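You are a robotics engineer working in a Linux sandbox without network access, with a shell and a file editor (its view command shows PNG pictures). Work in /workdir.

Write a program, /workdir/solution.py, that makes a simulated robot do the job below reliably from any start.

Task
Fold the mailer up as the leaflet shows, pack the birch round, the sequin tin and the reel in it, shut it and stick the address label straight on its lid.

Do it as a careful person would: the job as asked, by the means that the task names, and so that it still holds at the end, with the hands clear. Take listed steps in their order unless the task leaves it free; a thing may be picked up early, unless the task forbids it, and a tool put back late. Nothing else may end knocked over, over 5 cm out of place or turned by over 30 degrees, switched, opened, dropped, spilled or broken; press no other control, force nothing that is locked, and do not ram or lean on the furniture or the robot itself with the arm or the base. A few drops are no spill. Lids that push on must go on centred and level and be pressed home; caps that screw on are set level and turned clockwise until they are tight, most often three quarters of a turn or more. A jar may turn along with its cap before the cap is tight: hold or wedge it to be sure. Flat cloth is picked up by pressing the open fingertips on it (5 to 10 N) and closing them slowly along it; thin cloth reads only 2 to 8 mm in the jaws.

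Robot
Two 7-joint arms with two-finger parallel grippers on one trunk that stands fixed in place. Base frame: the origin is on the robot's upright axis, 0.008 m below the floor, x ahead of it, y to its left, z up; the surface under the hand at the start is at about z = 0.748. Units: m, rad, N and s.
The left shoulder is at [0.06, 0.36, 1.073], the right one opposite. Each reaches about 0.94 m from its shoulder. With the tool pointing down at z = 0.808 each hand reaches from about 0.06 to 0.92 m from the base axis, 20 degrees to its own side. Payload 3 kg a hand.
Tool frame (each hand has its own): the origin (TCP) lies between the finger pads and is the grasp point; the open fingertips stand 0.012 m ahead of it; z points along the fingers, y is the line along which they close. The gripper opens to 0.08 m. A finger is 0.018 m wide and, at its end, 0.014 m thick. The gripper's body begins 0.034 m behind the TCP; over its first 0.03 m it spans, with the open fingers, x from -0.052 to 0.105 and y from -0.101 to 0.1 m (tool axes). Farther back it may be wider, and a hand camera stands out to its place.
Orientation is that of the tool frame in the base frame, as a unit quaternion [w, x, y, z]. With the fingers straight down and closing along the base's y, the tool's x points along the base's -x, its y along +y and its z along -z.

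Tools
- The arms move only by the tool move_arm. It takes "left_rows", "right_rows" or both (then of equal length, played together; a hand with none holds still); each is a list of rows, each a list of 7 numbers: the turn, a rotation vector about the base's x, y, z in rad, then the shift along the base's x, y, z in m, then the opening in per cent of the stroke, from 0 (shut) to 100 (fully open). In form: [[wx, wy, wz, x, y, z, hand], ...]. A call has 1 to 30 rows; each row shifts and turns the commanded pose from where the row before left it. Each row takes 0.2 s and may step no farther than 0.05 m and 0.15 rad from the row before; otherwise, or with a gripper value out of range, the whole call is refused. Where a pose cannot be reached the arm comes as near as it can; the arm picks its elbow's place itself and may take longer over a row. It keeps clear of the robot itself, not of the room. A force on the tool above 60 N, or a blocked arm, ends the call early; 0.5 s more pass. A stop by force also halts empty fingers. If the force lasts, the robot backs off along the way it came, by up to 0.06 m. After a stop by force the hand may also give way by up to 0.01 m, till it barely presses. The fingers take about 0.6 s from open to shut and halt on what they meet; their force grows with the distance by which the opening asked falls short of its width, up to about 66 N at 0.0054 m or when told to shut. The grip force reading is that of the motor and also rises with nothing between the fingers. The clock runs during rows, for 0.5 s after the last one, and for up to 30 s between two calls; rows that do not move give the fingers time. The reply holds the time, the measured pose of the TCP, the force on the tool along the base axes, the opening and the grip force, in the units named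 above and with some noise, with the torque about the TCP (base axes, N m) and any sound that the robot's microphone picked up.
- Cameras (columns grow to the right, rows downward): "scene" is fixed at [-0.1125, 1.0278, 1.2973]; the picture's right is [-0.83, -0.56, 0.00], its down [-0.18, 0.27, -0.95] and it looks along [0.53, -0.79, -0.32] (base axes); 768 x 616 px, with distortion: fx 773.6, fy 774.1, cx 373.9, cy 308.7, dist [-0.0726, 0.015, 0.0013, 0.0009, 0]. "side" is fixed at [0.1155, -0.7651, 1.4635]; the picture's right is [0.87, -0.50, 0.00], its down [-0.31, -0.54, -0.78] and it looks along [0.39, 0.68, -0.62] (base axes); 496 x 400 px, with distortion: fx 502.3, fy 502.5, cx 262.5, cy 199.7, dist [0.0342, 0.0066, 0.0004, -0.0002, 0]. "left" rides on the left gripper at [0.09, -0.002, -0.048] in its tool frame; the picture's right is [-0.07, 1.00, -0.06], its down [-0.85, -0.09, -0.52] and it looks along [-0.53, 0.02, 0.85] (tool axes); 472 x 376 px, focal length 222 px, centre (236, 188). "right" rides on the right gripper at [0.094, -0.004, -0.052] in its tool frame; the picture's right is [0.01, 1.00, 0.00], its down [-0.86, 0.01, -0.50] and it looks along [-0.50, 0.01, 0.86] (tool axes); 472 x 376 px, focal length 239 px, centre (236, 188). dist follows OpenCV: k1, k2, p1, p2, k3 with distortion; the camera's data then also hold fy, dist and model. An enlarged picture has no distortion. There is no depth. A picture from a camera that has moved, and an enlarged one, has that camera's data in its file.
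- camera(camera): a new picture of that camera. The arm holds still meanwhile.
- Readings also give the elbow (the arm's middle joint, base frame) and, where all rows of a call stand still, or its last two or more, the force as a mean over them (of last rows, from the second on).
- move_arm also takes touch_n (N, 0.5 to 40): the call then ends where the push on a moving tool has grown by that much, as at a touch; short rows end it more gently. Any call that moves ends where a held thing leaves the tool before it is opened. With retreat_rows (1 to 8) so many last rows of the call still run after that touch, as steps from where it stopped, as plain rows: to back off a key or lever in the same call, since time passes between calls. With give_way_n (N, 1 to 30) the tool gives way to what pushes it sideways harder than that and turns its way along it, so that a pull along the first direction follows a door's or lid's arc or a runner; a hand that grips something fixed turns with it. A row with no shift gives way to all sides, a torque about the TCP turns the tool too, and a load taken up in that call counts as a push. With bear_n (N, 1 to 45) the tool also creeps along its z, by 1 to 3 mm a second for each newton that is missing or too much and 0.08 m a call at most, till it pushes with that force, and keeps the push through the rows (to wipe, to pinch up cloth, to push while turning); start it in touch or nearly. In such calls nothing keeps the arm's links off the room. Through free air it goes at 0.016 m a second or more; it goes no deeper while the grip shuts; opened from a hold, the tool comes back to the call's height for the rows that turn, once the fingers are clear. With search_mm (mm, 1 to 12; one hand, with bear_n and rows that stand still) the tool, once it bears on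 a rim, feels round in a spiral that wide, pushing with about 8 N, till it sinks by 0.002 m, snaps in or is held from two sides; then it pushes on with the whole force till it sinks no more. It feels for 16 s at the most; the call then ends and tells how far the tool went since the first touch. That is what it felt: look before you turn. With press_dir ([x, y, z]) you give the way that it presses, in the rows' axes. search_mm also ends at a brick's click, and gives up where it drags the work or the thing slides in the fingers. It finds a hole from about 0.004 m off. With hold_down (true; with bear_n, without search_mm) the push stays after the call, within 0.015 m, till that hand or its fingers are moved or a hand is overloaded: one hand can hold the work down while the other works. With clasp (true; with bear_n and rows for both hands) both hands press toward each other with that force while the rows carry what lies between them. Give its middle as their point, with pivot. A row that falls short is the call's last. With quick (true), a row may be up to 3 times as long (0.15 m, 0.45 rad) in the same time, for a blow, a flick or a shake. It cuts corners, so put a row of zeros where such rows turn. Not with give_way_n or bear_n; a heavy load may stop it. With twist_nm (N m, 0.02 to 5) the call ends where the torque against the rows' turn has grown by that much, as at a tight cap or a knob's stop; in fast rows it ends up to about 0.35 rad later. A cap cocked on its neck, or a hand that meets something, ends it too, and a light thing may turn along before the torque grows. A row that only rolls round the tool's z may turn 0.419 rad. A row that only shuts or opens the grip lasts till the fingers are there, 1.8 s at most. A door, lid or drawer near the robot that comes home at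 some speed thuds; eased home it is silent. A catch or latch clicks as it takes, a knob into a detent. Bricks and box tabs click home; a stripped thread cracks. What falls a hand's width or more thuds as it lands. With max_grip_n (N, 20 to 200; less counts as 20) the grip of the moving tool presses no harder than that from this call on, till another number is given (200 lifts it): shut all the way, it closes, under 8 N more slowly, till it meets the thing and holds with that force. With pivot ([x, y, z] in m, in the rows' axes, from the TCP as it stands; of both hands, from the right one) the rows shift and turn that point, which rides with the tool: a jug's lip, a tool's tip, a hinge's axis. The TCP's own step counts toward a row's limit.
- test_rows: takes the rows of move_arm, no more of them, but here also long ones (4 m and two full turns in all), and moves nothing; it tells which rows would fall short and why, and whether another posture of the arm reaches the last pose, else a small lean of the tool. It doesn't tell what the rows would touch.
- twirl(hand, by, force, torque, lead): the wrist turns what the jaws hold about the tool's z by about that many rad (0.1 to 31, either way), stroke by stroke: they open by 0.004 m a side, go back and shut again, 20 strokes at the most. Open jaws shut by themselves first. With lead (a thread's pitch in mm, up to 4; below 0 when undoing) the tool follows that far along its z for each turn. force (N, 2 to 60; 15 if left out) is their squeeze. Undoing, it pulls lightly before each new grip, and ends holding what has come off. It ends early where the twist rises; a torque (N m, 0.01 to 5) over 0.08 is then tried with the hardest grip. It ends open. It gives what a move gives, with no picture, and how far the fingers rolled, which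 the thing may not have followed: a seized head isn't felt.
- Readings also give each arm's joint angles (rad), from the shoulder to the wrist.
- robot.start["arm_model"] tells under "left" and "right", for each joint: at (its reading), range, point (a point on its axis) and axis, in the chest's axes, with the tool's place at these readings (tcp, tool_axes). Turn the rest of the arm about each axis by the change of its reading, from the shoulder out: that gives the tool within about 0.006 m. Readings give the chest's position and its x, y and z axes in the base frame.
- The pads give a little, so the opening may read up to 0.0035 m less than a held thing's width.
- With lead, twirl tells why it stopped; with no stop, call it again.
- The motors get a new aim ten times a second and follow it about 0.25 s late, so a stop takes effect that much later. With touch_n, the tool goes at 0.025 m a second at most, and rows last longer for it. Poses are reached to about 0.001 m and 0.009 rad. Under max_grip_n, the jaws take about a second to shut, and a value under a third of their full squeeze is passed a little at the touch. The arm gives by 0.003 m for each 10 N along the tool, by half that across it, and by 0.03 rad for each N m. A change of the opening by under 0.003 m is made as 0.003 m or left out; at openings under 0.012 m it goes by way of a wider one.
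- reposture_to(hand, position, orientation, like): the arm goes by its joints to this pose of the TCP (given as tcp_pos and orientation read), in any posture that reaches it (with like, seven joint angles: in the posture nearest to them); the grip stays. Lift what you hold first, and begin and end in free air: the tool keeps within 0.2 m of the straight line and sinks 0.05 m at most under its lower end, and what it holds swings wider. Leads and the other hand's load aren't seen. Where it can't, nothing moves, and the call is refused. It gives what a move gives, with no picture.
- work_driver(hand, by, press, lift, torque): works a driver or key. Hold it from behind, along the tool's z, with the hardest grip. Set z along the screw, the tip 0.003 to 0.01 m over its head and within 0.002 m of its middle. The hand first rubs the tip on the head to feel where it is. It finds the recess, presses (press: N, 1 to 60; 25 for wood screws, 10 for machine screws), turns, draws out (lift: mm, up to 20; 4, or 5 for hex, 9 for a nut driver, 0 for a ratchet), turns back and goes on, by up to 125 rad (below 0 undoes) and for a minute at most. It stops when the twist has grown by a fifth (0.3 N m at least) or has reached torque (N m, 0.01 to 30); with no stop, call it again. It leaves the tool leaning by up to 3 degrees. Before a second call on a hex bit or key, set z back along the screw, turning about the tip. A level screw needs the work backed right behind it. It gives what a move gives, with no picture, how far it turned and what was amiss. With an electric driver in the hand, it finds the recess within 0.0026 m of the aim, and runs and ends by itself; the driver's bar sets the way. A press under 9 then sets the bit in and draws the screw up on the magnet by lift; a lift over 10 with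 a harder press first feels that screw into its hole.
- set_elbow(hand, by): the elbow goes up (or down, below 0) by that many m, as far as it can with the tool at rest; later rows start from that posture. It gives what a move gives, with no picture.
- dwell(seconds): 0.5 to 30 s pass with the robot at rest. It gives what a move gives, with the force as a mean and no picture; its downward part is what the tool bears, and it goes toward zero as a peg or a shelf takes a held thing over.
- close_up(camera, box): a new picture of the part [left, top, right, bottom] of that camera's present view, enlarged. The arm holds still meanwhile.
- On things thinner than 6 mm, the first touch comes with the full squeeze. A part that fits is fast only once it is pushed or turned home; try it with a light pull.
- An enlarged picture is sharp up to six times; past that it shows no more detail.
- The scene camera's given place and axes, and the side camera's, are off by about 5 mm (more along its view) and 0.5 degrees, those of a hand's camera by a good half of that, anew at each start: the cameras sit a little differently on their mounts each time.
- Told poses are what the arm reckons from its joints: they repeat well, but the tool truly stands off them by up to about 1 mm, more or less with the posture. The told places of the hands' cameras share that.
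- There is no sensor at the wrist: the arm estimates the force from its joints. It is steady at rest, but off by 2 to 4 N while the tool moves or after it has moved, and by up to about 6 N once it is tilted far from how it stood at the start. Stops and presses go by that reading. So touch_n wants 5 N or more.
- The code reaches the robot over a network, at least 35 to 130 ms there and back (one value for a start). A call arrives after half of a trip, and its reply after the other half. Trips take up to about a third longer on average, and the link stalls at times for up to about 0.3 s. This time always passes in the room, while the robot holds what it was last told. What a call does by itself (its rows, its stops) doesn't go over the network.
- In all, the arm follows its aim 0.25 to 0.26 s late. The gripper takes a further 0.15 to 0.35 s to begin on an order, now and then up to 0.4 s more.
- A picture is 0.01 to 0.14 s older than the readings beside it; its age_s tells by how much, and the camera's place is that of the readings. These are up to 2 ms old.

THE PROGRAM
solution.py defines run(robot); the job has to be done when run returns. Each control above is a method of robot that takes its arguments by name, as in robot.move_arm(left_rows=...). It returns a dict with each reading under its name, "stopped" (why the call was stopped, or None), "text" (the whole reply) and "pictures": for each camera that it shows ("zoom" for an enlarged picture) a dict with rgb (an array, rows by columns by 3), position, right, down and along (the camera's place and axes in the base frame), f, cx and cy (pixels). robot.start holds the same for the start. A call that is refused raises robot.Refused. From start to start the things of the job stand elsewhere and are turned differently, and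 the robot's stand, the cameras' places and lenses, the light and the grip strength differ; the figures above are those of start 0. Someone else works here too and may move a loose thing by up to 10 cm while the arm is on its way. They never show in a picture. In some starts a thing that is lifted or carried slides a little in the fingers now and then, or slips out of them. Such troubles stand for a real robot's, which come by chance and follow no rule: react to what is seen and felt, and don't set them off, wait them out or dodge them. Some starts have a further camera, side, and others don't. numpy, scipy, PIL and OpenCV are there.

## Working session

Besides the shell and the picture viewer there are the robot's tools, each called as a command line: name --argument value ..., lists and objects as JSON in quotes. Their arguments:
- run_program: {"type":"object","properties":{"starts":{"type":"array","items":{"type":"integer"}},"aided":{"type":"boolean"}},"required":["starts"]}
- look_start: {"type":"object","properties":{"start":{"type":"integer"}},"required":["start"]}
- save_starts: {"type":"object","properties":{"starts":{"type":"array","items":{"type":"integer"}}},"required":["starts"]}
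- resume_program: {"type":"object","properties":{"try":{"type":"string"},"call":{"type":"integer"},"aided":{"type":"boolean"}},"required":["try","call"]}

Start 0 reads:
time: 0.0
left_tcp_pos: [0.5221, 0.3329, 1.0063]
left_orientation: [0.001, 0.0, 1.0, 0.0]
left_wrist_force: [0.0, 0.0, 0.0]
left_moment: [0.0, 0.0, 0.0]
left_gripper_width: 0.08
left_gripper_force: 0.1
left_joint angles: [-0.005, -0.169, 0.065, 2.442, 0.014, 0.867, 0.049]
left_elbow: [0.0878, 0.355, 1.3982]
right_tcp_pos: [0.587, -0.1636, 1.0726]
right_orientation: [0.0, 0.0, 1.0, 0.0]
right_wrist_force: [0.0, 0.0, 0.0]
right_moment: [0.0, 0.0, 0.0]
right_gripper_width: 0.08
right_gripper_force: 0.1
right_joint angles: [0.279, 0.044, 0.079, 2.011, -0.003, 1.087, 0.36]
right_elbow: [0.1501, -0.327, 1.385]
chest position: [-0.0001, 0.0001, 1.0729]
chest axes: [[1.0, -0.0002, 0.0], [0.0002, 1.0, 0.0], [0.0, 0.0, 1.0]]
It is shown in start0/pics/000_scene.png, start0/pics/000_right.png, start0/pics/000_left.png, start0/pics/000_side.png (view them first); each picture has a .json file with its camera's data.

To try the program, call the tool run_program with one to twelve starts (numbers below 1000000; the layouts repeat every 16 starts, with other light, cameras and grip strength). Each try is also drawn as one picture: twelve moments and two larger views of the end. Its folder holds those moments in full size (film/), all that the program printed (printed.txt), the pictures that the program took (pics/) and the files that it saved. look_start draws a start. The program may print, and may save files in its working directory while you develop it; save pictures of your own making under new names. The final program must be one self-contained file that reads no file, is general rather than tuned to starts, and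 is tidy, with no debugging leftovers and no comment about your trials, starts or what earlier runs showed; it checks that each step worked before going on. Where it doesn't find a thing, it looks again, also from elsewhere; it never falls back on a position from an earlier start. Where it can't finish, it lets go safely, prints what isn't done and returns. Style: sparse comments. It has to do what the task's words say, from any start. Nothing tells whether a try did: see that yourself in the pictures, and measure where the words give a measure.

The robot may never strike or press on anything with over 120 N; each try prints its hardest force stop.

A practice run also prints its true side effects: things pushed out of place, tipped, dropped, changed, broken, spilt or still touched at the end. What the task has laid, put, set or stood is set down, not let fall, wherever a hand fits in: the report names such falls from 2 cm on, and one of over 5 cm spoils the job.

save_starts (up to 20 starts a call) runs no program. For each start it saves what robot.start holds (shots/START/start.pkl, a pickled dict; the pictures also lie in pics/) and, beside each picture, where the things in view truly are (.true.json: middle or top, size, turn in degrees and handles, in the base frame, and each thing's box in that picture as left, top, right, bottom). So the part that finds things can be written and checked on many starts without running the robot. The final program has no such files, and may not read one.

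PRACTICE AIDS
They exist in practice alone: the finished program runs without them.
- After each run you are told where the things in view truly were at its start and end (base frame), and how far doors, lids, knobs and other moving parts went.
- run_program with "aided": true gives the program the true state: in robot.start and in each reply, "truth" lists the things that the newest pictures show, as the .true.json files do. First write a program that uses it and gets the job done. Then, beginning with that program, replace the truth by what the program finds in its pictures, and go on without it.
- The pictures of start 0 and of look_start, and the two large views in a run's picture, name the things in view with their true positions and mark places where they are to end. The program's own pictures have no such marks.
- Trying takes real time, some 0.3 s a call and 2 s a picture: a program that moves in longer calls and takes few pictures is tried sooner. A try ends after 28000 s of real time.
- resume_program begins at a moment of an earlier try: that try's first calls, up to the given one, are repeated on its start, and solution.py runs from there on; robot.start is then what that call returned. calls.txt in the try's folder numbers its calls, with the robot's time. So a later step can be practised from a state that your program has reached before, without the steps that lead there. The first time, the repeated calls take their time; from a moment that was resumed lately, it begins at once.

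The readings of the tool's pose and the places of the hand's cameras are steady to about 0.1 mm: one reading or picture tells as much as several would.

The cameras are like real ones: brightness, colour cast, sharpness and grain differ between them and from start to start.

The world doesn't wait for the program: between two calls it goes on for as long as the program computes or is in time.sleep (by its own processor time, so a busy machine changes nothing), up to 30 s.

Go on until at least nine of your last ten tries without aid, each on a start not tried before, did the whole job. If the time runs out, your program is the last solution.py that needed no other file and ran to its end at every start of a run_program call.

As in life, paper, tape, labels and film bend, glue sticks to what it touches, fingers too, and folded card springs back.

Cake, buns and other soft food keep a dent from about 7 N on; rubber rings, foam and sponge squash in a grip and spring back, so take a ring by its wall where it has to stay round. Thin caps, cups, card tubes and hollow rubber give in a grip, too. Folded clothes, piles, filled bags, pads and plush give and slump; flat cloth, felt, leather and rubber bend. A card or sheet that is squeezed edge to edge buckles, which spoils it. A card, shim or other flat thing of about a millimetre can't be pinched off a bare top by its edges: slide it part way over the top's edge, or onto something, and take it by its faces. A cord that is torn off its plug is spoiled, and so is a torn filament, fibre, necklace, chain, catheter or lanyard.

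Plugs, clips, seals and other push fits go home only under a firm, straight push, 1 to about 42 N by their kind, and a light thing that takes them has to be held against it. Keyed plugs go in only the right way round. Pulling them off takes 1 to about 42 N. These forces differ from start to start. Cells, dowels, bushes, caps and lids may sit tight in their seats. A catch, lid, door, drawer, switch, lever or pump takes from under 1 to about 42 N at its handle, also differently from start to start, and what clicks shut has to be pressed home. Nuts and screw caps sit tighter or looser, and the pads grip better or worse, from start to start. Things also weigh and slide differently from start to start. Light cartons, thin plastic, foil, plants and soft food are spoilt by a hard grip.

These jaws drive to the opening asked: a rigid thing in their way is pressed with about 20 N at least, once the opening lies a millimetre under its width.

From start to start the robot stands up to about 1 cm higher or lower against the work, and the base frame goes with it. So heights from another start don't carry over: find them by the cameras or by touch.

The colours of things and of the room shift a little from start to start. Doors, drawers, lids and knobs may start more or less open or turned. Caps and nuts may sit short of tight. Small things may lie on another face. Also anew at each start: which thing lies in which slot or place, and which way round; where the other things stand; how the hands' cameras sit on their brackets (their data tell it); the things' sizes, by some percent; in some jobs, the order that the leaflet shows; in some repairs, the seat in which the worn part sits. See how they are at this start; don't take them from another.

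```bash
cd /workdir; ls -laR . | head -50; cat start0/pics/*.json; nproc; free -g; python3 -V
```

```text
.:
total 16
drwxr-xr-x  4 agent agent 4096 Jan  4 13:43 .
drwxr-xr-x 22 root  root  4096 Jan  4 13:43 ..
drwxr-xr-x  2 agent agent 4096 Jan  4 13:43 pics
drwxr-xr-x  3 agent agent 4096 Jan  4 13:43 start0

./pics:
total 8
drwxr-xr-x 2 agent agent 4096 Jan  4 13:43 .
drwxr-xr-x 4 agent agent 4096 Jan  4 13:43 ..

./start0:
total 12
drwxr-xr-x 3 agent agent 4096 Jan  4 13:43 .
drwxr-xr-x 4 agent agent 4096 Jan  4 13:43 ..
drwxr-xr-x 2 agent agent 4096 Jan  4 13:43 pics

./start0/pics:
total 1544
drwxr-xr-x 2 agent agent   4096 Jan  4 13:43 .
drwxr-xr-x 3 agent agent   4096 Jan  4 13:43 ..
-rw-r--r-- 1 agent agent    195 Jan  1  1970 000_left.json
-rw-r--r-- 1 agent agent 244451 Jan  1  1970 000_left.png
-rw-r--r-- 1 agent agent    199 Jan  1  1970 000_right.json
-rw-r--r-- 1 agent agent 232915 Jan  1  1970 000_right.png
-rw-r--r-- 1 agent agent    275 Jan  1  1970 000_scene.json
-rw-r--r-- 1 agent agent 752705 Jan  1  1970 000_scene.png
-rw-r--r-- 1 agent agent    275 Jan  1  1970 000_side.json
-rw-r--r-- 1 agent agent 321544 Jan  1  1970 000_side.png
{"position": [0.4321, 0.33, 1.0558], "right": [0.0657, 0.996, 0.0604], "down": [0.8462, -0.0877, 0.5256], "along": [0.5288, 0.0166, -0.8486], "f": 222.0, "cx": 236.0, "cy": 188.0, "age_s": 0.108}{"position": [0.4942, -0.1662, 1.1252], "right": [-0.0108, 0.9999, 0.0051], "down": [0.8633, 0.0068, 0.5046], "along": [0.5046, 0.0098, -0.8633], "f": 239.2, "cx": 236.0, "cy": 188.0, "age_s": 0.117}{"position": [-0.1125, 1.0278, 1.2973], "right": [-0.8314, -0.5557, 0.0], "down": [-0.1771, 0.265, -0.9478], "along": [0.5267, -0.788, -0.3188], "f": 773.6, "cx": 373.9, "cy": 308.7, "fy": 774.1, "dist": [-0.0726, 0.015, 0.0013, 0.0009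, 0], "model": "radial", "age_s": 0.124}{"position": [0.1155, -0.7651, 1.4635], "right": [0.867, -0.4982, 0.0], "down": [-0.3113, -0.5418, -0.7807], "along": [0.389, 0.6769, -0.6249], "f": 502.3, "cx": 262.5, "cy": 199.7, "fy": 502.5, "dist": [0.0342, 0.0066, 0.0004, -0.0002, 0], "model": "radial", "age_s": 0.105}2
               total        used        free      shared  buff/cache   available
Mem:               3           0           3           0           0           3
Swap:              0           0           0
Python 3.13.15
```

View /workdir/start0/pics/000_scene.png

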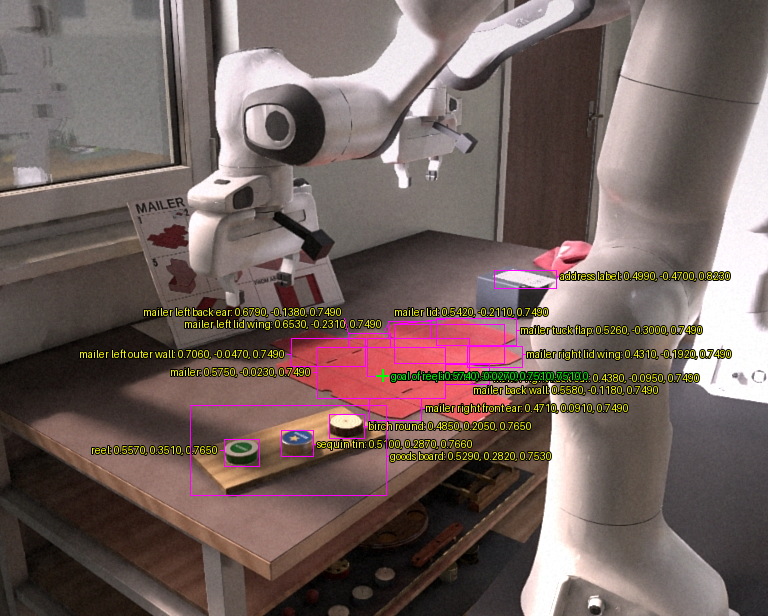

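View /workdir/start0/pics/000_right.png

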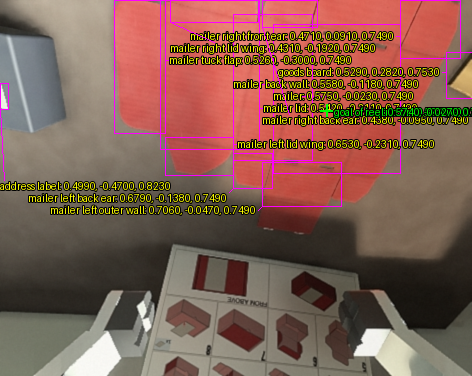

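View /workdir/start0/pics/000_left.png

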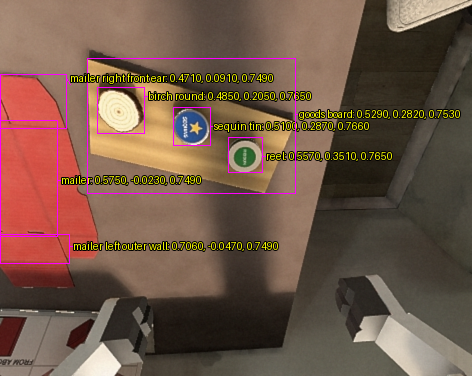

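View /workdir/start0/pics/000_side.png

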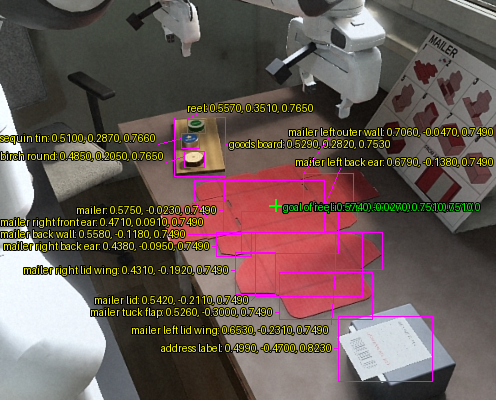

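save_starts --starts '[0,1,2,3,4,5,6,7,8,9,10,11,12,13,14,15]'

```text
shots/0: start.pkl, pics/000_scene.true.json, pics/000_right.true.json, pics/000_left.true.json, pics/000_side.true.json
shots/1: start.pkl, pics/000_scene.true.json, pics/000_right.true.json, pics/000_left.true.json, pics/000_side.true.json
shots/2: start.pkl, pics/000_scene.true.json, pics/000_right.true.json, pics/000_left.true.json, pics/000_side.true.json
shots/3: start.pkl, pics/000_scene.true.json, pics/000_right.true.json, pics/000_left.true.json, pics/000_side.true.json
shots/4: start.pkl, pics/000_scene.true.json, pics/000_right.true.json, pics/000_left.true.json, pics/000_side.true.json
shots/5: start.pkl, pics/000_scene.true.json, pics/000_right.true.json, pics/000_left.true.json, pics/000_side.true.json
shots/6: start.pkl, pics/000_scene.true.json, pics/000_right.true.json, pics/000_left.true.json, pics/000_side.true.json
shots/7: start.pkl, pics/000_scene.true.json, pics/000_right.true.json, pics/000_left.true.json, pics/000_side.true.json
start 8: the simulator could not run this start; take another
shots/9: start.pkl, pics/000_scene.true.json, pics/000_right.true.json, pics/000_left.true.json, pics/000_side.true.json
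shots/10: start.pkl, pics/000_scene.true.json, pics/000_right.true.json, pics/000_left.true.json, pics/000_side.true.json
shots/11: start.pkl, pics/000_scene.true.json, pics/000_right.true.json, pics/000_left.true.json, pics/000_side.true.json
shots/12: start.pkl, pics/000_scene.true.json, pics/000_right.true.json, pics/000_left.true.json, pics/000_side.true.json
shots/13: start.pkl, pics/000_scene.true.json, pics/000_right.true.json, pics/000_left.true.json, pics/000_side.true.json
shots/14: start.pkl, pics/000_scene.true.json, pics/000_right.true.json, pics/000_left.true.json, pics/000_side.true.json
shots/15: start.pkl, pics/000_scene.true.json, pics/000_right.true.json, pics/000_left.true.json, pics/000_side.true.json
```

```bash
cd /workdir; ls shots/0/pics; for c in scene right left side; do echo $c; cat shots/0/pics/000_$c.true.json; echo; done; python3 -c "
import pickle
d=pickle.load(open('shots/0/start.pkl','rb'))
for k,v in d.items():
    if k=='pictures':
        for c,p in v.items(): print(c,{a:(b if a!='rgb' else b.shape) for a,b in p.items()})
    else: print(k,v)
"; pip list 2>/dev/null
```

```text
000_left.json
000_left.png
000_left.true.json
000_right.json
000_right.png
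000_right.true.json
000_scene.json
000_scene.png
000_scene.true.json
000_side.json
000_side.png
000_side.true.json
scene
{"time_s": 0.0, "things": [{"name": "mailer", "centre": [0.575, -0.023, 0.749], "size": [0.196, 0.123, 0.003], "yaw": 170.0, "tilt": 0, "foot_top_z": [0.748, 0.751], "box": [317, 347, 445, 398]}, {"name": "birch round", "centre": [0.485, 0.205, 0.765], "size": [0.049, 0.049, 0.015], "yaw": 154.0, "tilt": 0, "foot_top_z": [0.758, 0.773], "box": [329, 414, 364, 438]}, {"name": "mailer inside", "top": [0.574, -0.027, 0.751], "size": [0.152, 0.096], "yaw": 170.0}, {"name": "sequin tin", "centre": [0.51, 0.287, 0.766], "size": [0.044, 0.044, 0.017], "yaw": -8.0, "tilt": 0, "foot_top_z": [0.758, 0.775], "box": [281, 430, 313, 456]}, {"name": "reel", "centre": [0.557, 0.351, 0.765], "size": [0.045, 0.045, 0.015], "yaw": -3.0, "tilt": 0, "foot_top_z": [0.758, 0.773], "box": [224, 439, 259, 466]}, {"name": "address label", "centre": [0.499, -0.47, 0.823], "size": [0.076, 0.114, 0.0], "yaw": -100.0, "tilt": 0, "foot_top_z": [0.822, 0.824], "box": [494, 270, 556, 288]}, {"name": "goods board", "centre": [0.529, 0.282, 0.753], "size": [0.117, 0.255, 0.01], "yaw": -21.0, "tilt": 0, "foot_top_z": [0.748, 0.758], "box": [190, 405, 386, 495]}, {"name": "mailer back wall", "centre": [0.558, -0.118, 0.749], "moves": "turns", "axis": [-0.98, 0.17, 0.0], "pivot": [0.564, -0.084, 0.749], "now": -0.0, "shut_open": [90.0, 0.0], "box": [367, 338, 469, 376]}, {"name": "mailer lid", "centre": [0.542, -0.211, 0.749], "moves": "turns", "axis": [-0.98, 0.17, 0.0], "pivot": [0.552, -0.152, 0.749], "now": 0.0, "shut_open": [90.0, 0.0], "box": [394, 324, 504, 363]}, {"name": "mailer left lid wing", "centre": [0.653, -0.231, 0.749], "handles": [[0.677, -0.248, 0.749]], "moves": "turns",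 "axis": [-0.17, -0.98, 0.0], "pivot": [0.628, -0.225, 0.749], "now": 0.0, "shut_open": [90.0, 0.0], "box": [388, 321, 431, 338]}, {"name": "mailer left back ear", "centre": [0.679, -0.138, 0.749], "handles": [[0.702, -0.138, 0.749]], "moves": "turns", "axis": [-0.17, -0.98, 0.0], "pivot": [0.652, -0.135, 0.749], "now": 0.0, "shut_open": [90.0, 0.0], "box": [348, 333, 390, 347]}, {"name": "mailer right front ear", "centre": [0.471, 0.091, 0.749], "handles": [[0.449, 0.091, 0.749]], "moves": "turns", "axis": [0.17, 0.98, 0.0], "pivot": [0.499, 0.088, 0.749], "now": -0.0, "shut_open": [90.0, 0.0], "box": [369, 398, 421, 420]}, {"name": "mailer tuck flap", "centre": [0.526, -0.3, 0.749], "handles": [[0.522, -0.323, 0.749]], "moves": "turns", "axis": [-0.98, 0.17, 0.0], "pivot": [0.532, -0.27, 0.749], "now": -0.0, "shut_open": [90.0, 0.0], "box": [436, 318, 516, 345]}, {"name": "mailer right lid wing", "centre": [0.431, -0.192, 0.749], "handles": [[0.403, -0.199, 0.749]], "moves": "turns", "axis": [0.17, 0.98, 0.0], "pivot": [0.457, -0.194, 0.749], "now": 0.0, "shut_open": [90.0, 0.0], "box": [467, 346, 522, 367]}, {"name": "mailer right back ear", "centre": [0.438, -0.095, 0.749], "handles": [[0.417, -0.088, 0.749]], "moves": "turns", "axis": [0.17, 0.98, 0.0], "pivot": [0.465, -0.102, 0.749], "now": 0.0, "shut_open": [90.0, 0.0], "box": [445, 364, 489, 384]}, {"name": "mailer left outer wall", "centre": [0.706, -0.047, 0.749], "moves": "turns", "axis": [-0.17, -0.98, 0.0], "pivot": [0.672, -0.041, 0.749], "now": 0.0, "shut_open": [90.0, 0.0], "box": [291, 338, 365, 366]}]}
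right
{"time_s": 0.0, "things": [{"name": "mailer", "centre": [0.575, -0.023, 0.749], "size": [0.196, 0.123, 0.003], "yaw": 170.0, "tilt": 0, "foot_top_z": [0.748, 0.751], "box": [273, 24, 400, 173]}, {"name": "birch round", "centre": [0.485, 0.205, 0.765], "size": [0.049, 0.049, 0.015], "yaw": 154.0, "tilt": 0, "foot_top_z": [0.758, 0.773]}, {"name": "mailer inside", "top": [0.574, -0.027, 0.751], "size": [0.152, 0.096], "yaw": 170.0}, {"name": "sequin tin", "centre": [0.51, 0.287, 0.766], "size": [0.044, 0.044, 0.017], "yaw": -8.0, "tilt": 0, "foot_top_z": [0.758, 0.775]}, {"name": "reel", "centre": [0.557, 0.351, 0.765], "size": [0.045, 0.045, 0.015], "yaw": -3.0, "tilt": 0, "foot_top_z": [0.758, 0.773]}, {"name": "address label", "centre": [0.499, -0.47, 0.823], "size": [0.076, 0.114, 0.0], "yaw": -100.0, "tilt": 0, "foot_top_z": [0.822, 0.824], "box": [0, 83, 8, 109]}, {"name": "goods board", "centre": [0.529, 0.282, 0.753], "size": [0.117, 0.255, 0.01], "yaw": -21.0, "tilt": 0, "foot_top_z": [0.748, 0.758], "box": [446, 52, 472, 98]}, {"name": "mailer back wall", "centre": [0.558, -0.118, 0.749], "moves": "turns", "axis": [-0.98, 0.17, 0.0], "pivot": [0.564, -0.084, 0.749], "now": -0.0, "shut_open": [90.0, 0.0], "box": [233, 14, 312, 160]}, {"name": "mailer lid", "centre": [0.542, -0.211, 0.749], "moves": "turns", "axis": [-0.98, 0.17, 0.0], "pivot": [0.552, -0.152, 0.749], "now": 0.0, "shut_open": [90.0, 0.0], "box": [160, 0, 259, 149]}, {"name": "mailer left lid wing", "centre": [0.653, -0.231, 0.749], "handles": [[0.677, -0.248, 0.749]], "moves": "turns", "axis": [-0.17, -0.98, 0.0], "pivot": [0.628, -0.225, 0.749], "now": 0.0, "shut_open": [90.0, 0.0], "box": [165, 137, 233, 175]}, {"name": "mailer left back ear", "centre": [0.679, -0.138, 0.749], "handles": [[0.702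, -0.138, 0.749]], "moves": "turns", "axis": [-0.17, -0.98, 0.0], "pivot": [0.652, -0.135, 0.749], "now": 0.0, "shut_open": [90.0, 0.0], "box": [233, 153, 272, 188]}, {"name": "mailer right front ear", "centre": [0.471, 0.091, 0.749], "handles": [[0.449, 0.091, 0.749]], "moves": "turns", "axis": [0.17, 0.98, 0.0], "pivot": [0.499, 0.088, 0.749], "now": -0.0, "shut_open": [90.0, 0.0], "box": [400, 0, 460, 58]}, {"name": "mailer tuck flap", "centre": [0.526, -0.3, 0.749], "handles": [[0.522, -0.323, 0.749]], "moves": "turns", "axis": [-0.98, 0.17, 0.0], "pivot": [0.532, -0.27, 0.749], "now": -0.0, "shut_open": [90.0, 0.0], "box": [114, 0, 165, 133]}, {"name": "mailer right lid wing", "centre": [0.431, -0.192, 0.749], "handles": [[0.403, -0.199, 0.749]], "moves": "turns", "axis": [0.17, 0.98, 0.0], "pivot": [0.457, -0.194, 0.749], "now": 0.0, "shut_open": [90.0, 0.0], "box": [170, 0, 258, 22]}, {"name": "mailer right back ear", "centre": [0.438, -0.095, 0.749], "handles": [[0.417, -0.088, 0.749]], "moves": "turns", "axis": [0.17, 0.98, 0.0], "pivot": [0.465, -0.102, 0.749], "now": 0.0, "shut_open": [90.0, 0.0], "box": [262, 0, 317, 27]}, {"name": "mailer left outer wall", "centre": [0.706, -0.047, 0.749], "moves": "turns", "axis": [-0.17, -0.98, 0.0], "pivot": [0.672, -0.041, 0.749], "now": 0.0, "shut_open": [90.0, 0.0], "box": [262, 162, 341, 206]}]}
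left
{"time_s": 0.0, "things": [{"name": "mailer", "centre": [0.575, -0.023, 0.749], "size": [0.196, 0.123, 0.003], "yaw": 170.0, "tilt": 0, "foot_top_z": [0.748, 0.751], "box": [0, 120, 57, 236]}, {"name": "birch round", "centre": [0.485, 0.205, 0.765], "size": [0.049, 0.049, 0.015], "yaw": 154.0, "tilt": 0, "foot_top_z": [0.758, 0.773], "box": [97, 87, 144, 133]}, {"name": "mailer inside", "top": [0.574, -0.027, 0.751], "size": [0.152, 0.096], "yaw": 170.0}, {"name": "sequin tin", "centre": [0.51, 0.287, 0.766], "size": [0.044, 0.044, 0.017], "yaw": -8.0, "tilt": 0, "foot_top_z": [0.758, 0.775], "box": [173, 107, 210, 145]}, {"name": "reel", "centre": [0.557, 0.351, 0.765], "size": [0.045, 0.045, 0.015], "yaw": -3.0, "tilt": 0, "foot_top_z": [0.758, 0.773], "box": [228, 137, 262, 172]}, {"name": "address label", "centre": [0.499, -0.47, 0.823], "size": [0.076, 0.114, 0.0], "yaw": -100.0, "tilt": 0, "foot_top_z": [0.822, 0.824]}, {"name": "goods board", "centre": [0.529, 0.282, 0.753], "size": [0.117, 0.255, 0.01], "yaw": -21.0, "tilt": 0, "foot_top_z": [0.748, 0.758], "box": [87, 58, 295, 193]}, {"name": "mailer back wall", "centre": [0.558, -0.118, 0.749], "moves": "turns", "axis": [-0.98, 0.17, 0.0], "pivot": [0.564, -0.084, 0.749], "now": -0.0, "shut_open": [90.0, 0.0]}, {"name": "mailer lid", "centre": [0.542, -0.211, 0.749], "moves": "turns", "axis": [-0.98, 0.17, 0.0], "pivot": [0.552, -0.152, 0.749], "now": 0.0, "shut_open": [90.0, 0.0]}, {"name": "mailer left lid wing", "centre": [0.653, -0.231, 0.749], "handles": [[0.677, -0.248, 0.749]], "moves": "turns", "axis": [-0.17, -0.98, 0.0], "pivot": [0.628, -0.225, 0.749], "now": 0.0, "shut_open": [90.0, 0.0]}, {"name": "mailer left back ear", "centre": [0.679, -0.138, 0.749], "handles": [[0.702, -0.138, 0.749]], "moves":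 "turns", "axis": [-0.17, -0.98, 0.0], "pivot": [0.652, -0.135, 0.749], "now": 0.0, "shut_open": [90.0, 0.0]}, {"name": "mailer right front ear", "centre": [0.471, 0.091, 0.749], "handles": [[0.449, 0.091, 0.749]], "moves": "turns", "axis": [0.17, 0.98, 0.0], "pivot": [0.499, 0.088, 0.749], "now": -0.0, "shut_open": [90.0, 0.0], "box": [0, 74, 66, 128]}, {"name": "mailer tuck flap", "centre": [0.526, -0.3, 0.749], "handles": [[0.522, -0.323, 0.749]], "moves": "turns", "axis": [-0.98, 0.17, 0.0], "pivot": [0.532, -0.27, 0.749], "now": -0.0, "shut_open": [90.0, 0.0]}, {"name": "mailer right lid wing", "centre": [0.431, -0.192, 0.749], "handles": [[0.403, -0.199, 0.749]], "moves": "turns", "axis": [0.17, 0.98, 0.0], "pivot": [0.457, -0.194, 0.749], "now": 0.0, "shut_open": [90.0, 0.0]}, {"name": "mailer right back ear", "centre": [0.438, -0.095, 0.749], "handles": [[0.417, -0.088, 0.749]], "moves": "turns", "axis": [0.17, 0.98, 0.0], "pivot": [0.465, -0.102, 0.749], "now": 0.0, "shut_open": [90.0, 0.0]}, {"name": "mailer left outer wall", "centre": [0.706, -0.047, 0.749], "moves": "turns", "axis": [-0.17, -0.98, 0.0], "pivot": [0.672, -0.041, 0.749], "now": 0.0, "shut_open": [90.0, 0.0], "box": [0, 234, 69, 263]}]}
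side
{"time_s": 0.0, "things": [{"name": "mailer", "centre": [0.575, -0.023, 0.749], "size": [0.196, 0.123, 0.003], "yaw": 170.0, "tilt": 0, "foot_top_z": [0.748, 0.751], "box": [223, 180, 324, 232]}, {"name": "birch round", "centre": [0.485, 0.205, 0.765], "size": [0.049, 0.049, 0.015], "yaw": 154.0, "tilt": 0, "foot_top_z": [0.758, 0.773], "box": [184, 151, 204, 167]}, {"name": "mailer inside", "top": [0.574, -0.027, 0.751], "size": [0.152, 0.096], "yaw": 170.0}, {"name": "sequin tin", "centre": [0.51, 0.287, 0.766], "size": [0.044, 0.044, 0.017], "yaw": -8.0, "tilt": 0, "foot_top_z": [0.758, 0.775], "box": [181, 133, 199, 148]}, {"name": "reel", "centre": [0.557, 0.351, 0.765], "size": [0.045, 0.045, 0.015], "yaw": -3.0, "tilt": 0, "foot_top_z": [0.758, 0.773], "box": [187, 119, 205, 133]}, {"name": "address label", "centre": [0.499, -0.47, 0.823], "size": [0.076, 0.114, 0.0], "yaw": -100.0, "tilt": 0, "foot_top_z": [0.822, 0.824], "box": [338, 316, 432, 381]}, {"name": "goods board", "centre": [0.529, 0.282, 0.753], "size": [0.117, 0.255, 0.01], "yaw": -21.0, "tilt": 0, "foot_top_z": [0.748, 0.758], "box": [174, 117, 225, 176]}, {"name": "mailer back wall", "centre": [0.558, -0.118, 0.749], "moves": "turns", "axis": [-0.98, 0.17, 0.0], "pivot": [0.564, -0.084, 0.749], "now": -0.0, "shut_open": [90.0, 0.0], "box": [241, 211, 338, 253]}, {"name": "mailer lid", "centre": [0.542, -0.211, 0.749], "moves": "turns", "axis": [-0.98, 0.17, 0.0], "pivot": [0.552, -0.152, 0.749], "now": 0.0, "shut_open": [90.0, 0.0], "box": [255, 232, 362, 296]}, {"name": "mailer left lid wing", "centre": [0.653, -0.231, 0.749], "handles": [[0.677, -0.248, 0.749]], "moves": "turns", "axis": [-0.17, -0.98, 0.0], "pivot": [0.628, -0.225, 0.749], "now": 0.0, "shut_open": [90.0, 0.0], "box": [335,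 232, 382, 269]}, {"name": "mailer left back ear", "centre": [0.679, -0.138, 0.749], "handles": [[0.702, -0.138, 0.749]], "moves": "turns", "axis": [-0.17, -0.98, 0.0], "pivot": [0.652, -0.135, 0.749], "now": 0.0, "shut_open": [90.0, 0.0], "box": [324, 206, 357, 231]}, {"name": "mailer right front ear", "centre": [0.471, 0.091, 0.749], "handles": [[0.449, 0.091, 0.749]], "moves": "turns", "axis": [0.17, 0.98, 0.0], "pivot": [0.499, 0.088, 0.749], "now": -0.0, "shut_open": [90.0, 0.0], "box": [194, 180, 224, 201]}, {"name": "mailer tuck flap", "centre": [0.526, -0.3, 0.749], "handles": [[0.522, -0.323, 0.749]], "moves": "turns", "axis": [-0.98, 0.17, 0.0], "pivot": [0.532, -0.27, 0.749], "now": -0.0, "shut_open": [90.0, 0.0], "box": [279, 272, 372, 319]}, {"name": "mailer right lid wing", "centre": [0.431, -0.192, 0.749], "handles": [[0.403, -0.199, 0.749]], "moves": "turns", "axis": [0.17, 0.98, 0.0], "pivot": [0.457, -0.194, 0.749], "now": 0.0, "shut_open": [90.0, 0.0], "box": [235, 252, 275, 294]}, {"name": "mailer right back ear", "centre": [0.438, -0.095, 0.749], "handles": [[0.417, -0.088, 0.749]], "moves": "turns", "axis": [0.17, 0.98, 0.0], "pivot": [0.465, -0.102, 0.749], "now": 0.0, "shut_open": [90.0, 0.0], "box": [216, 232, 251, 256]}, {"name": "mailer left outer wall", "centre": [0.706, -0.047, 0.749], "moves": "turns", "axis": [-0.17, -0.98, 0.0], "pivot": [0.672, -0.041, 0.749], "now": 0.0, "shut_open": [90.0, 0.0], "box": [303, 173, 353, 211]}]}
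stopped None
text time: 0.0
left_tcp_pos: [0.5221, 0.3329, 1.0063]
left_orientation: [0.001, 0.0, 1.0, 0.0]
left_wrist_force: [0.0, 0.0, 0.0]
left_moment: [0.0, 0.0, 0.0]
left_gripper_width: 0.08
left_gripper_force: 0.1
left_joint angles: [-0.005, -0.169, 0.065, 2.442, 0.014, 0.867, 0.049]
left_elbow: [0.0878, 0.355, 1.3982]
right_tcp_pos: [0.587, -0.1636, 1.0726]
right_orientation: [0.0, 0.0, 1.0, 0.0]
right_wrist_force: [0.0, 0.0, 0.0]
right_moment: [0.0, 0.0, 0.0]
right_gripper_width: 0.08
right_gripper_force: 0.1
right_joint angles: [0.279, 0.044, 0.079, 2.011, -0.003, 1.087, 0.36]
right_elbow: [0.1501, -0.327, 1.385]
chest position: [-0.0001, 0.0001, 1.0729]
chest axes: [[1.0, -0.0002, 0.0], [0.0002, 1.0, 0.0], [0.0, 0.0, 1.0]]
time 0.0
left_tcp_pos [0.5221, 0.3329, 1.0063]
left_orientation [0.001, 0.0, 1.0, 0.0]
left_wrist_force [0.0, 0.0, 0.0]
left_moment [0.0, 0.0, 0.0]
left_gripper_width 0.08
left_gripper_force 0.1
left_joint angles [-0.005, -0.169, 0.065, 2.442, 0.014, 0.867, 0.049]
left_elbow [0.0878, 0.355, 1.3982]
right_tcp_pos [0.587, -0.1636, 1.0726]
right_orientation [0.0, 0.0, 1.0, 0.0]
right_wrist_force [0.0, 0.0, 0.0]
right_moment [0.0, 0.0, 0.0]
right_gripper_width 0.08
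right_gripper_force 0.1
right_joint angles [0.279, 0.044, 0.079, 2.011, -0.003, 1.087, 0.36]
right_elbow [0.1501, -0.327, 1.385]
chest position [-0.0001, 0.0001, 1.0729]
chest axes [[1.0, -0.0002, 0.0], [0.0002, 1.0, 0.0], [0.0, 0.0, 1.0]]
scene {'position': array([-0.1125,  1.0278,  1.2973]), 'right': array([-0.8314, -0.5557,  0.    ]), 'down': array([-0.1771,  0.265 , -0.9478]), 'along': array([ 0.5267, -0.788 , -0.3188]), 'f': 773.6, 'cx': 373.9, 'cy': 308.7, 'fy': 774.1, 'dist': array([-0.0726,  0.015 ,  0.0013,  0.0009,  0.    ]), 'model': 'radial', 'age_s': 0.124, 'rgb': (616, 768, 3)}
right {'position': array([ 0.4942, -0.1662,  1.1252]), 'right': array([-0.0108,  0.9999,  0.0051]), 'down': array([0.8633, 0.0068, 0.5046]), 'along': array([ 0.5046,  0.0098, -0.8633]), 'f': 239.2, 'cx': 236.0, 'cy': 188.0, 'age_s': 0.117, 'rgb': (376, 472, 3)}
left {'position': array([0.4321, 0.33  , 1.0558]), 'right': array([0.0657, 0.996 , 0.0604]), 'down': array([ 0.8462, -0.0877,  0.5256]), 'along': array([ 0.5288,  0.0166, -0.8486]), 'f': 222.0, 'cx': 236.0, 'cy': 188.0, 'age_s': 0.108, 'rgb': (376, 472, 3)}
side {'position': array([ 0.1155, -0.7651,  1.4635]), 'right': array([ 0.867 , -0.4982,  0.    ]), 'down': array([-0.3113, -0.5418, -0.7807]), 'along': array([ 0.389 ,  0.6769, -0.6249]), 'f': 502.3, 'cx': 262.5, 'cy': 199.7, 'fy': 502.5, 'dist': array([ 0.0342,  0.0066,  0.0004, -0.0002,  0.    ]), 'model': 'radial', 'age_s': 0.105, 'rgb': (400, 496, 3)}
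arm_model {'left': {'at': [-0.00593, -0.16877, 0.06405, 2.44154, 0.01431, 0.86743, 0.048], 'range': [[-2.86234, 2.86234], [-1.72788, 1.72788], [-2.86234, 2.86234], [0.10472, 3.03687], [-2.86234, 2.86234], [-0.57596, 3.12414], [-3.64774, 2.07694]], 'point': [[0.06, 0.36, 0.0], [0.06, 0.36, 0.0], [0.0069, 0.3597, 0.3115], [0.0881, 0.3549, 0.3253], [0.4341, 0.3371, 0.1403], [0.4341, 0.3371, 0.1403], [0.5221, 0.3329, 0.0333]], 'axis': [[0.0, 0.0, -1.0], [-0.006, 1.0, 0.0], [0.168, 0.001, -0.9858], [0.057, 0.9983, 0.0107], [-0.7625, 0.0366, 0.646], [0.0478, 0.9989, -0.0002], [-0.001, 0.0002, 1.0]], 'slides': [False, False, False, False, False, False, False], 'tcp': [0.5222, 0.3329, -0.0667], 'tool_axes': [[-1.0, -0.0002, -0.001], [-0.0002, 1.0, -0.0002], [0.001, -0.0002, -1.0]]}, 'right': {'at': [0.2789, 0.04381, 0.07924, 2.01079, -0.00401, 1.08699, 0.36041], 'range': [[-2.86234, 2.86234], [-1.72788, 1.72788], [-2.86234, 2.86234], [0.10472, 3.03687], [-2.86234, 2.86234], [-0.57596, 3.12414], [-3.64774, 2.07694]], 'point': [[0.06, -0.36, 0.0], [0.06, -0.36, 0.0], [0.0733, -0.3562, 0.3157], [0.1505, -0.3273, 0.3121], [0.5047, -0.1944, 0.2066], [0.5047, -0.1944, 0.2066], [0.5871, -0.1634, 0.0996]], 'axis': [[0.0, 0.0, 1.0], [-0.2754, 0.9613, 0.0], [0.042, 0.012, 0.999], [-0.3505, 0.9366, 0.0035], [0.8286, 0.3118, -0.465], [-0.3523, 0.9359, -0.0002], [0.0002, -0.0001, -1.0]], 'slides': [False, False, False, False, False, False, False], 'tcp': [0.5871, -0.1634, -0.0004], 'tool_axes': [[-1.0, 0.0003, -0.0002], [0.0003, 1.0, -0.0001], [0.0002, -0.0001, -1.0]]}}
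```

```bash
cd /workdir; mkdir -p dev v; cat > dev/summ.py <<'E'
import json,pickle,glob,numpy as np
from PIL import Image
S=[s for s in range(16) if s!=8]
for s in S:
    d=pickle.load(open(f'shots/{s}/start.pkl','rb'))
    T={}
    for f in glob.glob(f'shots/{s}/pics/*.true.json'):
        for t in json.load(open(f))['things']: T[t['name']]=t
    print(s,list(d['pictures']),d['left_tcp_pos'],d['right_tcp_pos'])
    for n in ['mailer','mailer inside','address label','goods board','birch round','sequin tin','reel']:
        t=T[n];print('   ',n,t.get('centre',t.get('top')),t['size'],t['yaw'],t.get('foot_top_z'))
    print('   ',[n for n in T if n not in ['mailer','mailer inside','address label','goods board','birch round','sequin tin','reel']] if s<3 else len(T))
for c in ['scene','side','right','left']:
    ims=[Image.open(f'shots/{s}/pics/000_{c}.png').resize((480,384)) for s in S]
    M=Image.new('RGB',(480*4,384*4))
    for i,im in enumerate(ims): M.paste(im,(i%4*480,i//4*384))
    M.save(f'v/all_{c}.png')
E
python3 dev/summ.py
```

```text
0 ['scene', 'right', 'left', 'side'] [0.5221, 0.3329, 1.0063] [0.587, -0.1636, 1.0726]
    mailer [0.575, -0.023, 0.749] [0.196, 0.123, 0.003] 170.0 [0.748, 0.751]
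    mailer inside [0.574, -0.027, 0.751] [0.152, 0.096] 170.0 None
    address label [0.499, -0.47, 0.823] [0.076, 0.114, 0.0] -100.0 [0.822, 0.824]
    goods board [0.529, 0.282, 0.753] [0.117, 0.255, 0.01] -21.0 [0.748, 0.758]
    birch round [0.485, 0.205, 0.765] [0.049, 0.049, 0.015] 154.0 [0.758, 0.773]
    sequin tin [0.51, 0.287, 0.766] [0.044, 0.044, 0.017] -8.0 [0.758, 0.775]
    reel [0.557, 0.351, 0.765] [0.045, 0.045, 0.015] -3.0 [0.758, 0.773]
    ['mailer back wall', 'mailer lid', 'mailer left lid wing', 'mailer left back ear', 'mailer right front ear', 'mailer tuck flap', 'mailer right lid wing', 'mailer right back ear', 'mailer left outer wall']
1 ['scene', 'right', 'left', 'side'] [0.57, 0.3265, 1.0596] [0.5745, -0.1657, 1.0524]
    mailer [0.507, -0.033, 0.748] [0.196, 0.123, 0.003] -124.0 [0.746, 0.749]
    mailer inside [0.51, -0.035, 0.749] [0.152, 0.096] -124.0 None
    address label [0.444, -0.402, 0.821] [0.076, 0.114, 0.0] -96.0 [0.821, 0.822]
    goods board [0.589, 0.283, 0.75] [0.105, 0.263, 0.009] 80.0 [0.746, 0.755]
    birch round [0.665, 0.251, 0.763] [0.055, 0.055, 0.016] 33.0 [0.755, 0.77]
    sequin tin [0.591, 0.293, 0.763] [0.049, 0.049, 0.017] -99.0 [0.755, 0.771]
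    reel [0.491, 0.292, 0.763] [0.046, 0.046, 0.016] -59.0 [0.755, 0.771]
    ['mailer right back ear', 'mailer right lid wing', 'mailer back wall', 'mailer lid', 'mailer right outer wall', 'mailer right wall top', 'mailer tuck flap', 'mailer right inner wall', 'mailer left lid wing']
2 ['scene', 'right', 'left', 'side'] [0.6377, 0.2724, 1.0805] [0.5306, -0.1688, 1.0688]
    mailer [0.483, -0.074, 0.75] [0.196, 0.123, 0.003] -136.0 [0.748, 0.751]
    mailer inside [0.485, -0.077, 0.751] [0.152, 0.096] -136.0 None
    address label [0.453, -0.46, 0.823] [0.076, 0.114, 0.0] -82.0 [0.823, 0.824]
    goods board [0.567, 0.285, 0.753] [0.11, 0.254, 0.009] -101.0 [0.748, 0.757]
    birch round [0.478, 0.324, 0.765] [0.056, 0.056, 0.015] 5.0 [0.757, 0.772]
    sequin tin [0.575, 0.279, 0.765] [0.048, 0.048, 0.016] -75.0 [0.757, 0.773]
    reel [0.651, 0.294, 0.766] [0.045, 0.045, 0.017] 84.0 [0.757, 0.774]
    ['mailer back wall', 'mailer right back ear', 'mailer lid', 'mailer right lid wing', 'mailer right outer wall', 'mailer left back ear', 'mailer left lid wing', 'mailer right wall top', 'mailer tuck flap']
3 ['scene', 'right', 'left', 'side'] [0.5134, 0.3597, 1.0345] [0.5184, -0.0966, 1.0566]
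    mailer [0.418, 0.022, 0.743] [0.196, 0.123, 0.003] -72.0 [0.742, 0.745]
    mailer inside [0.422, 0.024, 0.745] [0.152, 0.096] -72.0 None
    address label [0.517, -0.366, 0.817] [0.076, 0.114, 0.0] -85.0 [0.816, 0.818]
    goods board [0.508, 0.391, 0.746] [0.11, 0.26, 0.009] 68.0 [0.742, 0.751]
    birch round [0.579, 0.367, 0.759] [0.053, 0.053, 0.016] -135.0 [0.751, 0.767]
    sequin tin [0.49, 0.406, 0.759] [0.047, 0.047, 0.016] 164.0 [0.751, 0.767]
    reel [0.414, 0.447, 0.758] [0.045, 0.045, 0.015] -114.0 [0.751, 0.766]
    16
4 ['scene', 'right', 'left', 'side'] [0.5732, 0.3137, 1.0765] [0.6234, -0.1502, 1.0022]
    mailer [0.448, -0.058, 0.734] [0.196, 0.123, 0.003] -92.0 [0.733, 0.736]
    mailer inside [0.452, -0.058, 0.736] [0.152, 0.096] -92.0 None
    address label [0.462, -0.363, 0.808] [0.076, 0.114, 0.0] -97.0 [0.807, 0.809]
    goods board [0.588, 0.319, 0.737] [0.108, 0.232, 0.009] 117.0 [0.733, 0.742]
    birch round [0.649, 0.358, 0.749] [0.055, 0.055, 0.015] -47.0 [0.742, 0.757]
    sequin tin [0.57, 0.342, 0.75] [0.046, 0.046, 0.015] -123.0 [0.742, 0.757]
    reel [0.507, 0.307, 0.75] [0.049, 0.049, 0.017] 167.0 [0.742, 0.759]
    16
5 ['scene', 'right', 'left', 'side'] [0.378, 0.3934, 1.0202] [0.4091, 0.0413, 1.073]
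    mailer [0.522, 0.213, 0.751] [0.196, 0.123, 0.003] -161.0 [0.749, 0.752]
    mailer inside [0.523, 0.209, 0.752] [0.152, 0.096] -161.0 None
    address label [0.646, -0.224, 0.824] [0.076, 0.114, 0.0] -59.0 [0.824, 0.825]
    goods board [0.561, 0.479, 0.753] [0.104, 0.256, 0.009] -79.0 [0.749, 0.758]
    birch round [0.486, 0.455, 0.766] [0.048, 0.048, 0.017] 70.0 [0.758, 0.775]
    sequin tin [0.566, 0.461, 0.766] [0.044, 0.044, 0.016] 172.0 [0.758, 0.774]
    reel [0.631, 0.481, 0.766] [0.051, 0.051, 0.016] 67.0 [0.758, 0.774]
    16
6 ['scene', 'right', 'left', 'side'] [0.5653, 0.1903, 1.0826] [0.5264, -0.2911, 1.0788]
    mailer [0.595, -0.121, 0.747] [0.196, 0.123, 0.003] -104.0 [0.746, 0.749]
    mailer inside [0.599, -0.122, 0.749] [0.152, 0.096] -104.0 None
    address label [0.594, -0.47, 0.821] [0.076, 0.114, 0.0] -65.0 [0.82, 0.822]Traceback (most recent call last):
  File "/workdir/dev/summ.py", line 11, in <module>
    t=T[n];print('   ',n,t.get('centre',t.get('top')),t['size'],t['yaw'],t.get('foot_top_z'))
      ~^^^
KeyError: 'goods board'
```

View /workdir/v/all_side.png

```text
The path /workdir/v/all_side.png does not exist. Please provide a valid path.
```

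```bash
cd /workdir; sed -i "s/        t=T\[n\];print/        if n not in T: print('   ',n,'unseen');continue\n        t=T[n];print/" dev/summ.py; python3 dev/summ.py | tail -n +55
```

```text
6 ['scene', 'right', 'left', 'side'] [0.5653, 0.1903, 1.0826] [0.5264, -0.2911, 1.0788]
    mailer [0.595, -0.121, 0.747] [0.196, 0.123, 0.003] -104.0 [0.746, 0.749]
    mailer inside [0.599, -0.122, 0.749] [0.152, 0.096] -104.0 None
    address label [0.594, -0.47, 0.821] [0.076, 0.114, 0.0] -65.0 [0.82, 0.822]
    goods board unseen
    birch round [0.786, 0.267, 0.763] [0.05, 0.05, 0.017] -108.0 [0.755, 0.772]
    sequin tin [0.804, 0.346, 0.763] [0.048, 0.048, 0.016] 124.0 [0.755, 0.771]
    reel [0.776, 0.153, 0.763] [0.048, 0.048, 0.016] -89.0 [0.755, 0.771]
    16
7 ['scene', 'right', 'left', 'side'] [0.4801, 0.0693, 0.9813] [0.4565, -0.3623, 1.056]
    mailer [0.497, -0.277, 0.736] [0.196, 0.123, 0.003] -68.0 [0.734, 0.737]
    mailer inside [0.501, -0.275, 0.737] [0.152, 0.096] -68.0 None
    address label [0.413, -0.544, 0.81] [0.076, 0.114, 0.0] -115.0 [0.809, 0.81]
    goods board [0.572, 0.185, 0.739] [0.102, 0.267, 0.009] 100.0 [0.734, 0.744]
    birch round [0.638, 0.214, 0.751] [0.056, 0.056, 0.015] -86.0 [0.744, 0.759]
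    sequin tin [0.464, 0.173, 0.752] [0.049, 0.049, 0.016] -57.0 [0.744, 0.76]
    reel [0.557, 0.194, 0.752] [0.044, 0.044, 0.017] 77.0 [0.744, 0.761]
    16
9 ['scene', 'right', 'left', 'side'] [0.5672, 0.3744, 1.0232] [0.5311, -0.1508, 1.0523]
    mailer [0.561, -0.032, 0.745] [0.196, 0.123, 0.003] -112.0 [0.743, 0.746]
    mailer inside [0.565, -0.034, 0.746] [0.152, 0.096] -112.0 None
    address label [0.596, -0.401, 0.819] [0.076, 0.114, 0.0] -68.0 [0.818, 0.819]
    goods board [0.566, 0.321, 0.748] [0.104, 0.247, 0.009] -73.0 [0.743, 0.753]
    birch round [0.551, 0.308, 0.761] [0.049, 0.049, 0.016] 96.0 [0.753, 0.769]
    sequin tin [0.491, 0.271, 0.761] [0.043, 0.043, 0.016] 116.0 [0.753, 0.769]
    reel [0.657, 0.348, 0.76] [0.05, 0.05, 0.015] -4.0 [0.753, 0.768]
    16
10 ['scene', 'right', 'left', 'side'] [0.5594, 0.2343, 1.0542] [0.5193, -0.2153, 1.0032]
    mailer [0.479, -0.068, 0.743] [0.196, 0.123, 0.003] -87.0 [0.742, 0.745]
    mailer inside [0.483, -0.068, 0.745] [0.152, 0.096] -87.0 None
    address label [0.481, -0.391, 0.817] [0.076, 0.114, 0.0] -106.0 [0.816, 0.818]
    goods board [0.512, 0.303, 0.746] [0.111, 0.266, 0.009] -132.0 [0.742, 0.751]
    birch round [0.449, 0.339, 0.758] [0.053, 0.053, 0.015] 166.0 [0.751, 0.766]
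    sequin tin [0.525, 0.308, 0.758] [0.047, 0.047, 0.016] 34.0 [0.751, 0.766]
    reel [0.572, 0.235, 0.759] [0.044, 0.044, 0.016] 80.0 [0.751, 0.767]
    16
11 ['scene', 'right', 'left', 'side'] [0.4995, 0.4016, 1.0751] [0.4807, -0.0643, 1.0329]
    mailer [0.566, -0.018, 0.746] [0.196, 0.123, 0.003] -124.0 [0.745, 0.748]
    mailer inside [0.569, -0.021, 0.748] [0.152, 0.096] -124.0 None
    address label [0.644, -0.348, 0.82] [0.076, 0.114, 0.0] -66.0 [0.819, 0.821]
    goods board [0.541, 0.369, 0.75] [0.112, 0.25, 0.01] -79.0 [0.745, 0.754]
    birch round [0.525, 0.378, 0.762] [0.05, 0.05, 0.016] -172.0 [0.754, 0.77]
    sequin tin [0.45, 0.372, 0.762] [0.046, 0.046, 0.016] 99.0 [0.754, 0.77]
    reel [0.614, 0.406, 0.763] [0.047, 0.047, 0.017] 97.0 [0.754, 0.772]
    16
12 ['scene', 'right', 'left', 'side'] [0.4166, 0.4336, 1.0386] [0.547, 0.0178, 1.0683]
    mailer [0.537, 0.086, 0.733] [0.196, 0.123, 0.003] -101.0 [0.732, 0.735]
    mailer inside [0.54, 0.085, 0.735] [0.152, 0.096] -101.0 None
    address label [0.518, -0.225, 0.807] [0.076, 0.114, 0.0] -84.0 [0.806, 0.808]
    goods board [0.468, 0.514, 0.736] [0.114, 0.233, 0.009] -129.0 [0.732, 0.741]
    birch round [0.528, 0.483, 0.749] [0.053, 0.053, 0.015] -114.0 [0.741, 0.756]
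    sequin tin [0.462, 0.54, 0.749] [0.044, 0.044, 0.017] 56.0 [0.741, 0.758]
    reel [0.409, 0.581, 0.749] [0.047, 0.047, 0.017] -126.0 [0.741, 0.758]
    16
13 ['scene', 'right', 'left', 'side'] [0.5974, 0.218, 1.0501] [0.5854, -0.3615, 0.9912]
    mailer [0.444, -0.164, 0.748] [0.196, 0.123, 0.003] -110.0 [0.747, 0.75]
    mailer inside [0.448, -0.166, 0.75] [0.152, 0.096] -110.0 None
    address label [0.479, -0.455, 0.822] [0.076, 0.114, 0.0] -86.0 [0.821, 0.823]
    goods board [0.478, 0.263, 0.751] [0.109, 0.248, 0.009] 57.0 [0.747, 0.756]
    birch round [0.414, 0.293, 0.764] [0.049, 0.049, 0.016] 20.0 [0.756, 0.772]
    sequin tin [0.458, 0.251, 0.764] [0.048, 0.048, 0.016] 109.0 [0.756, 0.772]
    reel [0.532, 0.202, 0.764] [0.044, 0.044, 0.017] 78.0 [0.756, 0.773]
    16
14 ['scene', 'right', 'left', 'side'] [0.5593, 0.3553, 1.0729] [0.6757, -0.1386, 1.0251]
    mailer [0.52, 0.005, 0.734] [0.196, 0.123, 0.003] -56.0 [0.732, 0.735]
    mailer inside [0.523, 0.007, 0.735] [0.152, 0.096] -56.0 None
    address label [0.511, -0.43, 0.807] [0.076, 0.114, 0.0] -84.0 [0.807, 0.808]
    goods board [0.537, 0.356, 0.737] [0.107, 0.27, 0.009] -49.0 [0.732, 0.741]
    birch round [0.539, 0.375, 0.749] [0.05, 0.05, 0.016] -55.0 [0.741, 0.757]
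    sequin tin [0.596, 0.394, 0.749] [0.042, 0.042, 0.016] 178.0 [0.741, 0.757]
    reel [0.451, 0.315, 0.749] [0.048, 0.048, 0.016] 38.0 [0.741, 0.757]
    16
15 ['scene', 'right', 'left', 'side'] [0.5195, 0.4298, 0.9755] [0.4838, -0.0364, 0.9989]
    mailer [0.535, 0.011, 0.737] [0.196, 0.123, 0.003] -101.0 [0.735, 0.738]
    mailer inside [0.539, 0.011, 0.738] [0.152, 0.096] -101.0 None
    address label [0.629, -0.325, 0.81] [0.076, 0.114, 0.0] -79.0 [0.81, 0.811]
    goods board [0.71, 0.456, 0.74] [0.11, 0.24, 0.009] -42.0 [0.735, 0.744]
    birch round [0.753, 0.504, 0.753] [0.049, 0.049, 0.017] 36.0 [0.744, 0.761]
    sequin tin [0.683, 0.457, 0.753] [0.043, 0.043, 0.017] -76.0 [0.744, 0.761]
    reel [0.652, 0.407, 0.752] [0.047, 0.047, 0.016] 69.0 [0.744, 0.761]
    16
```

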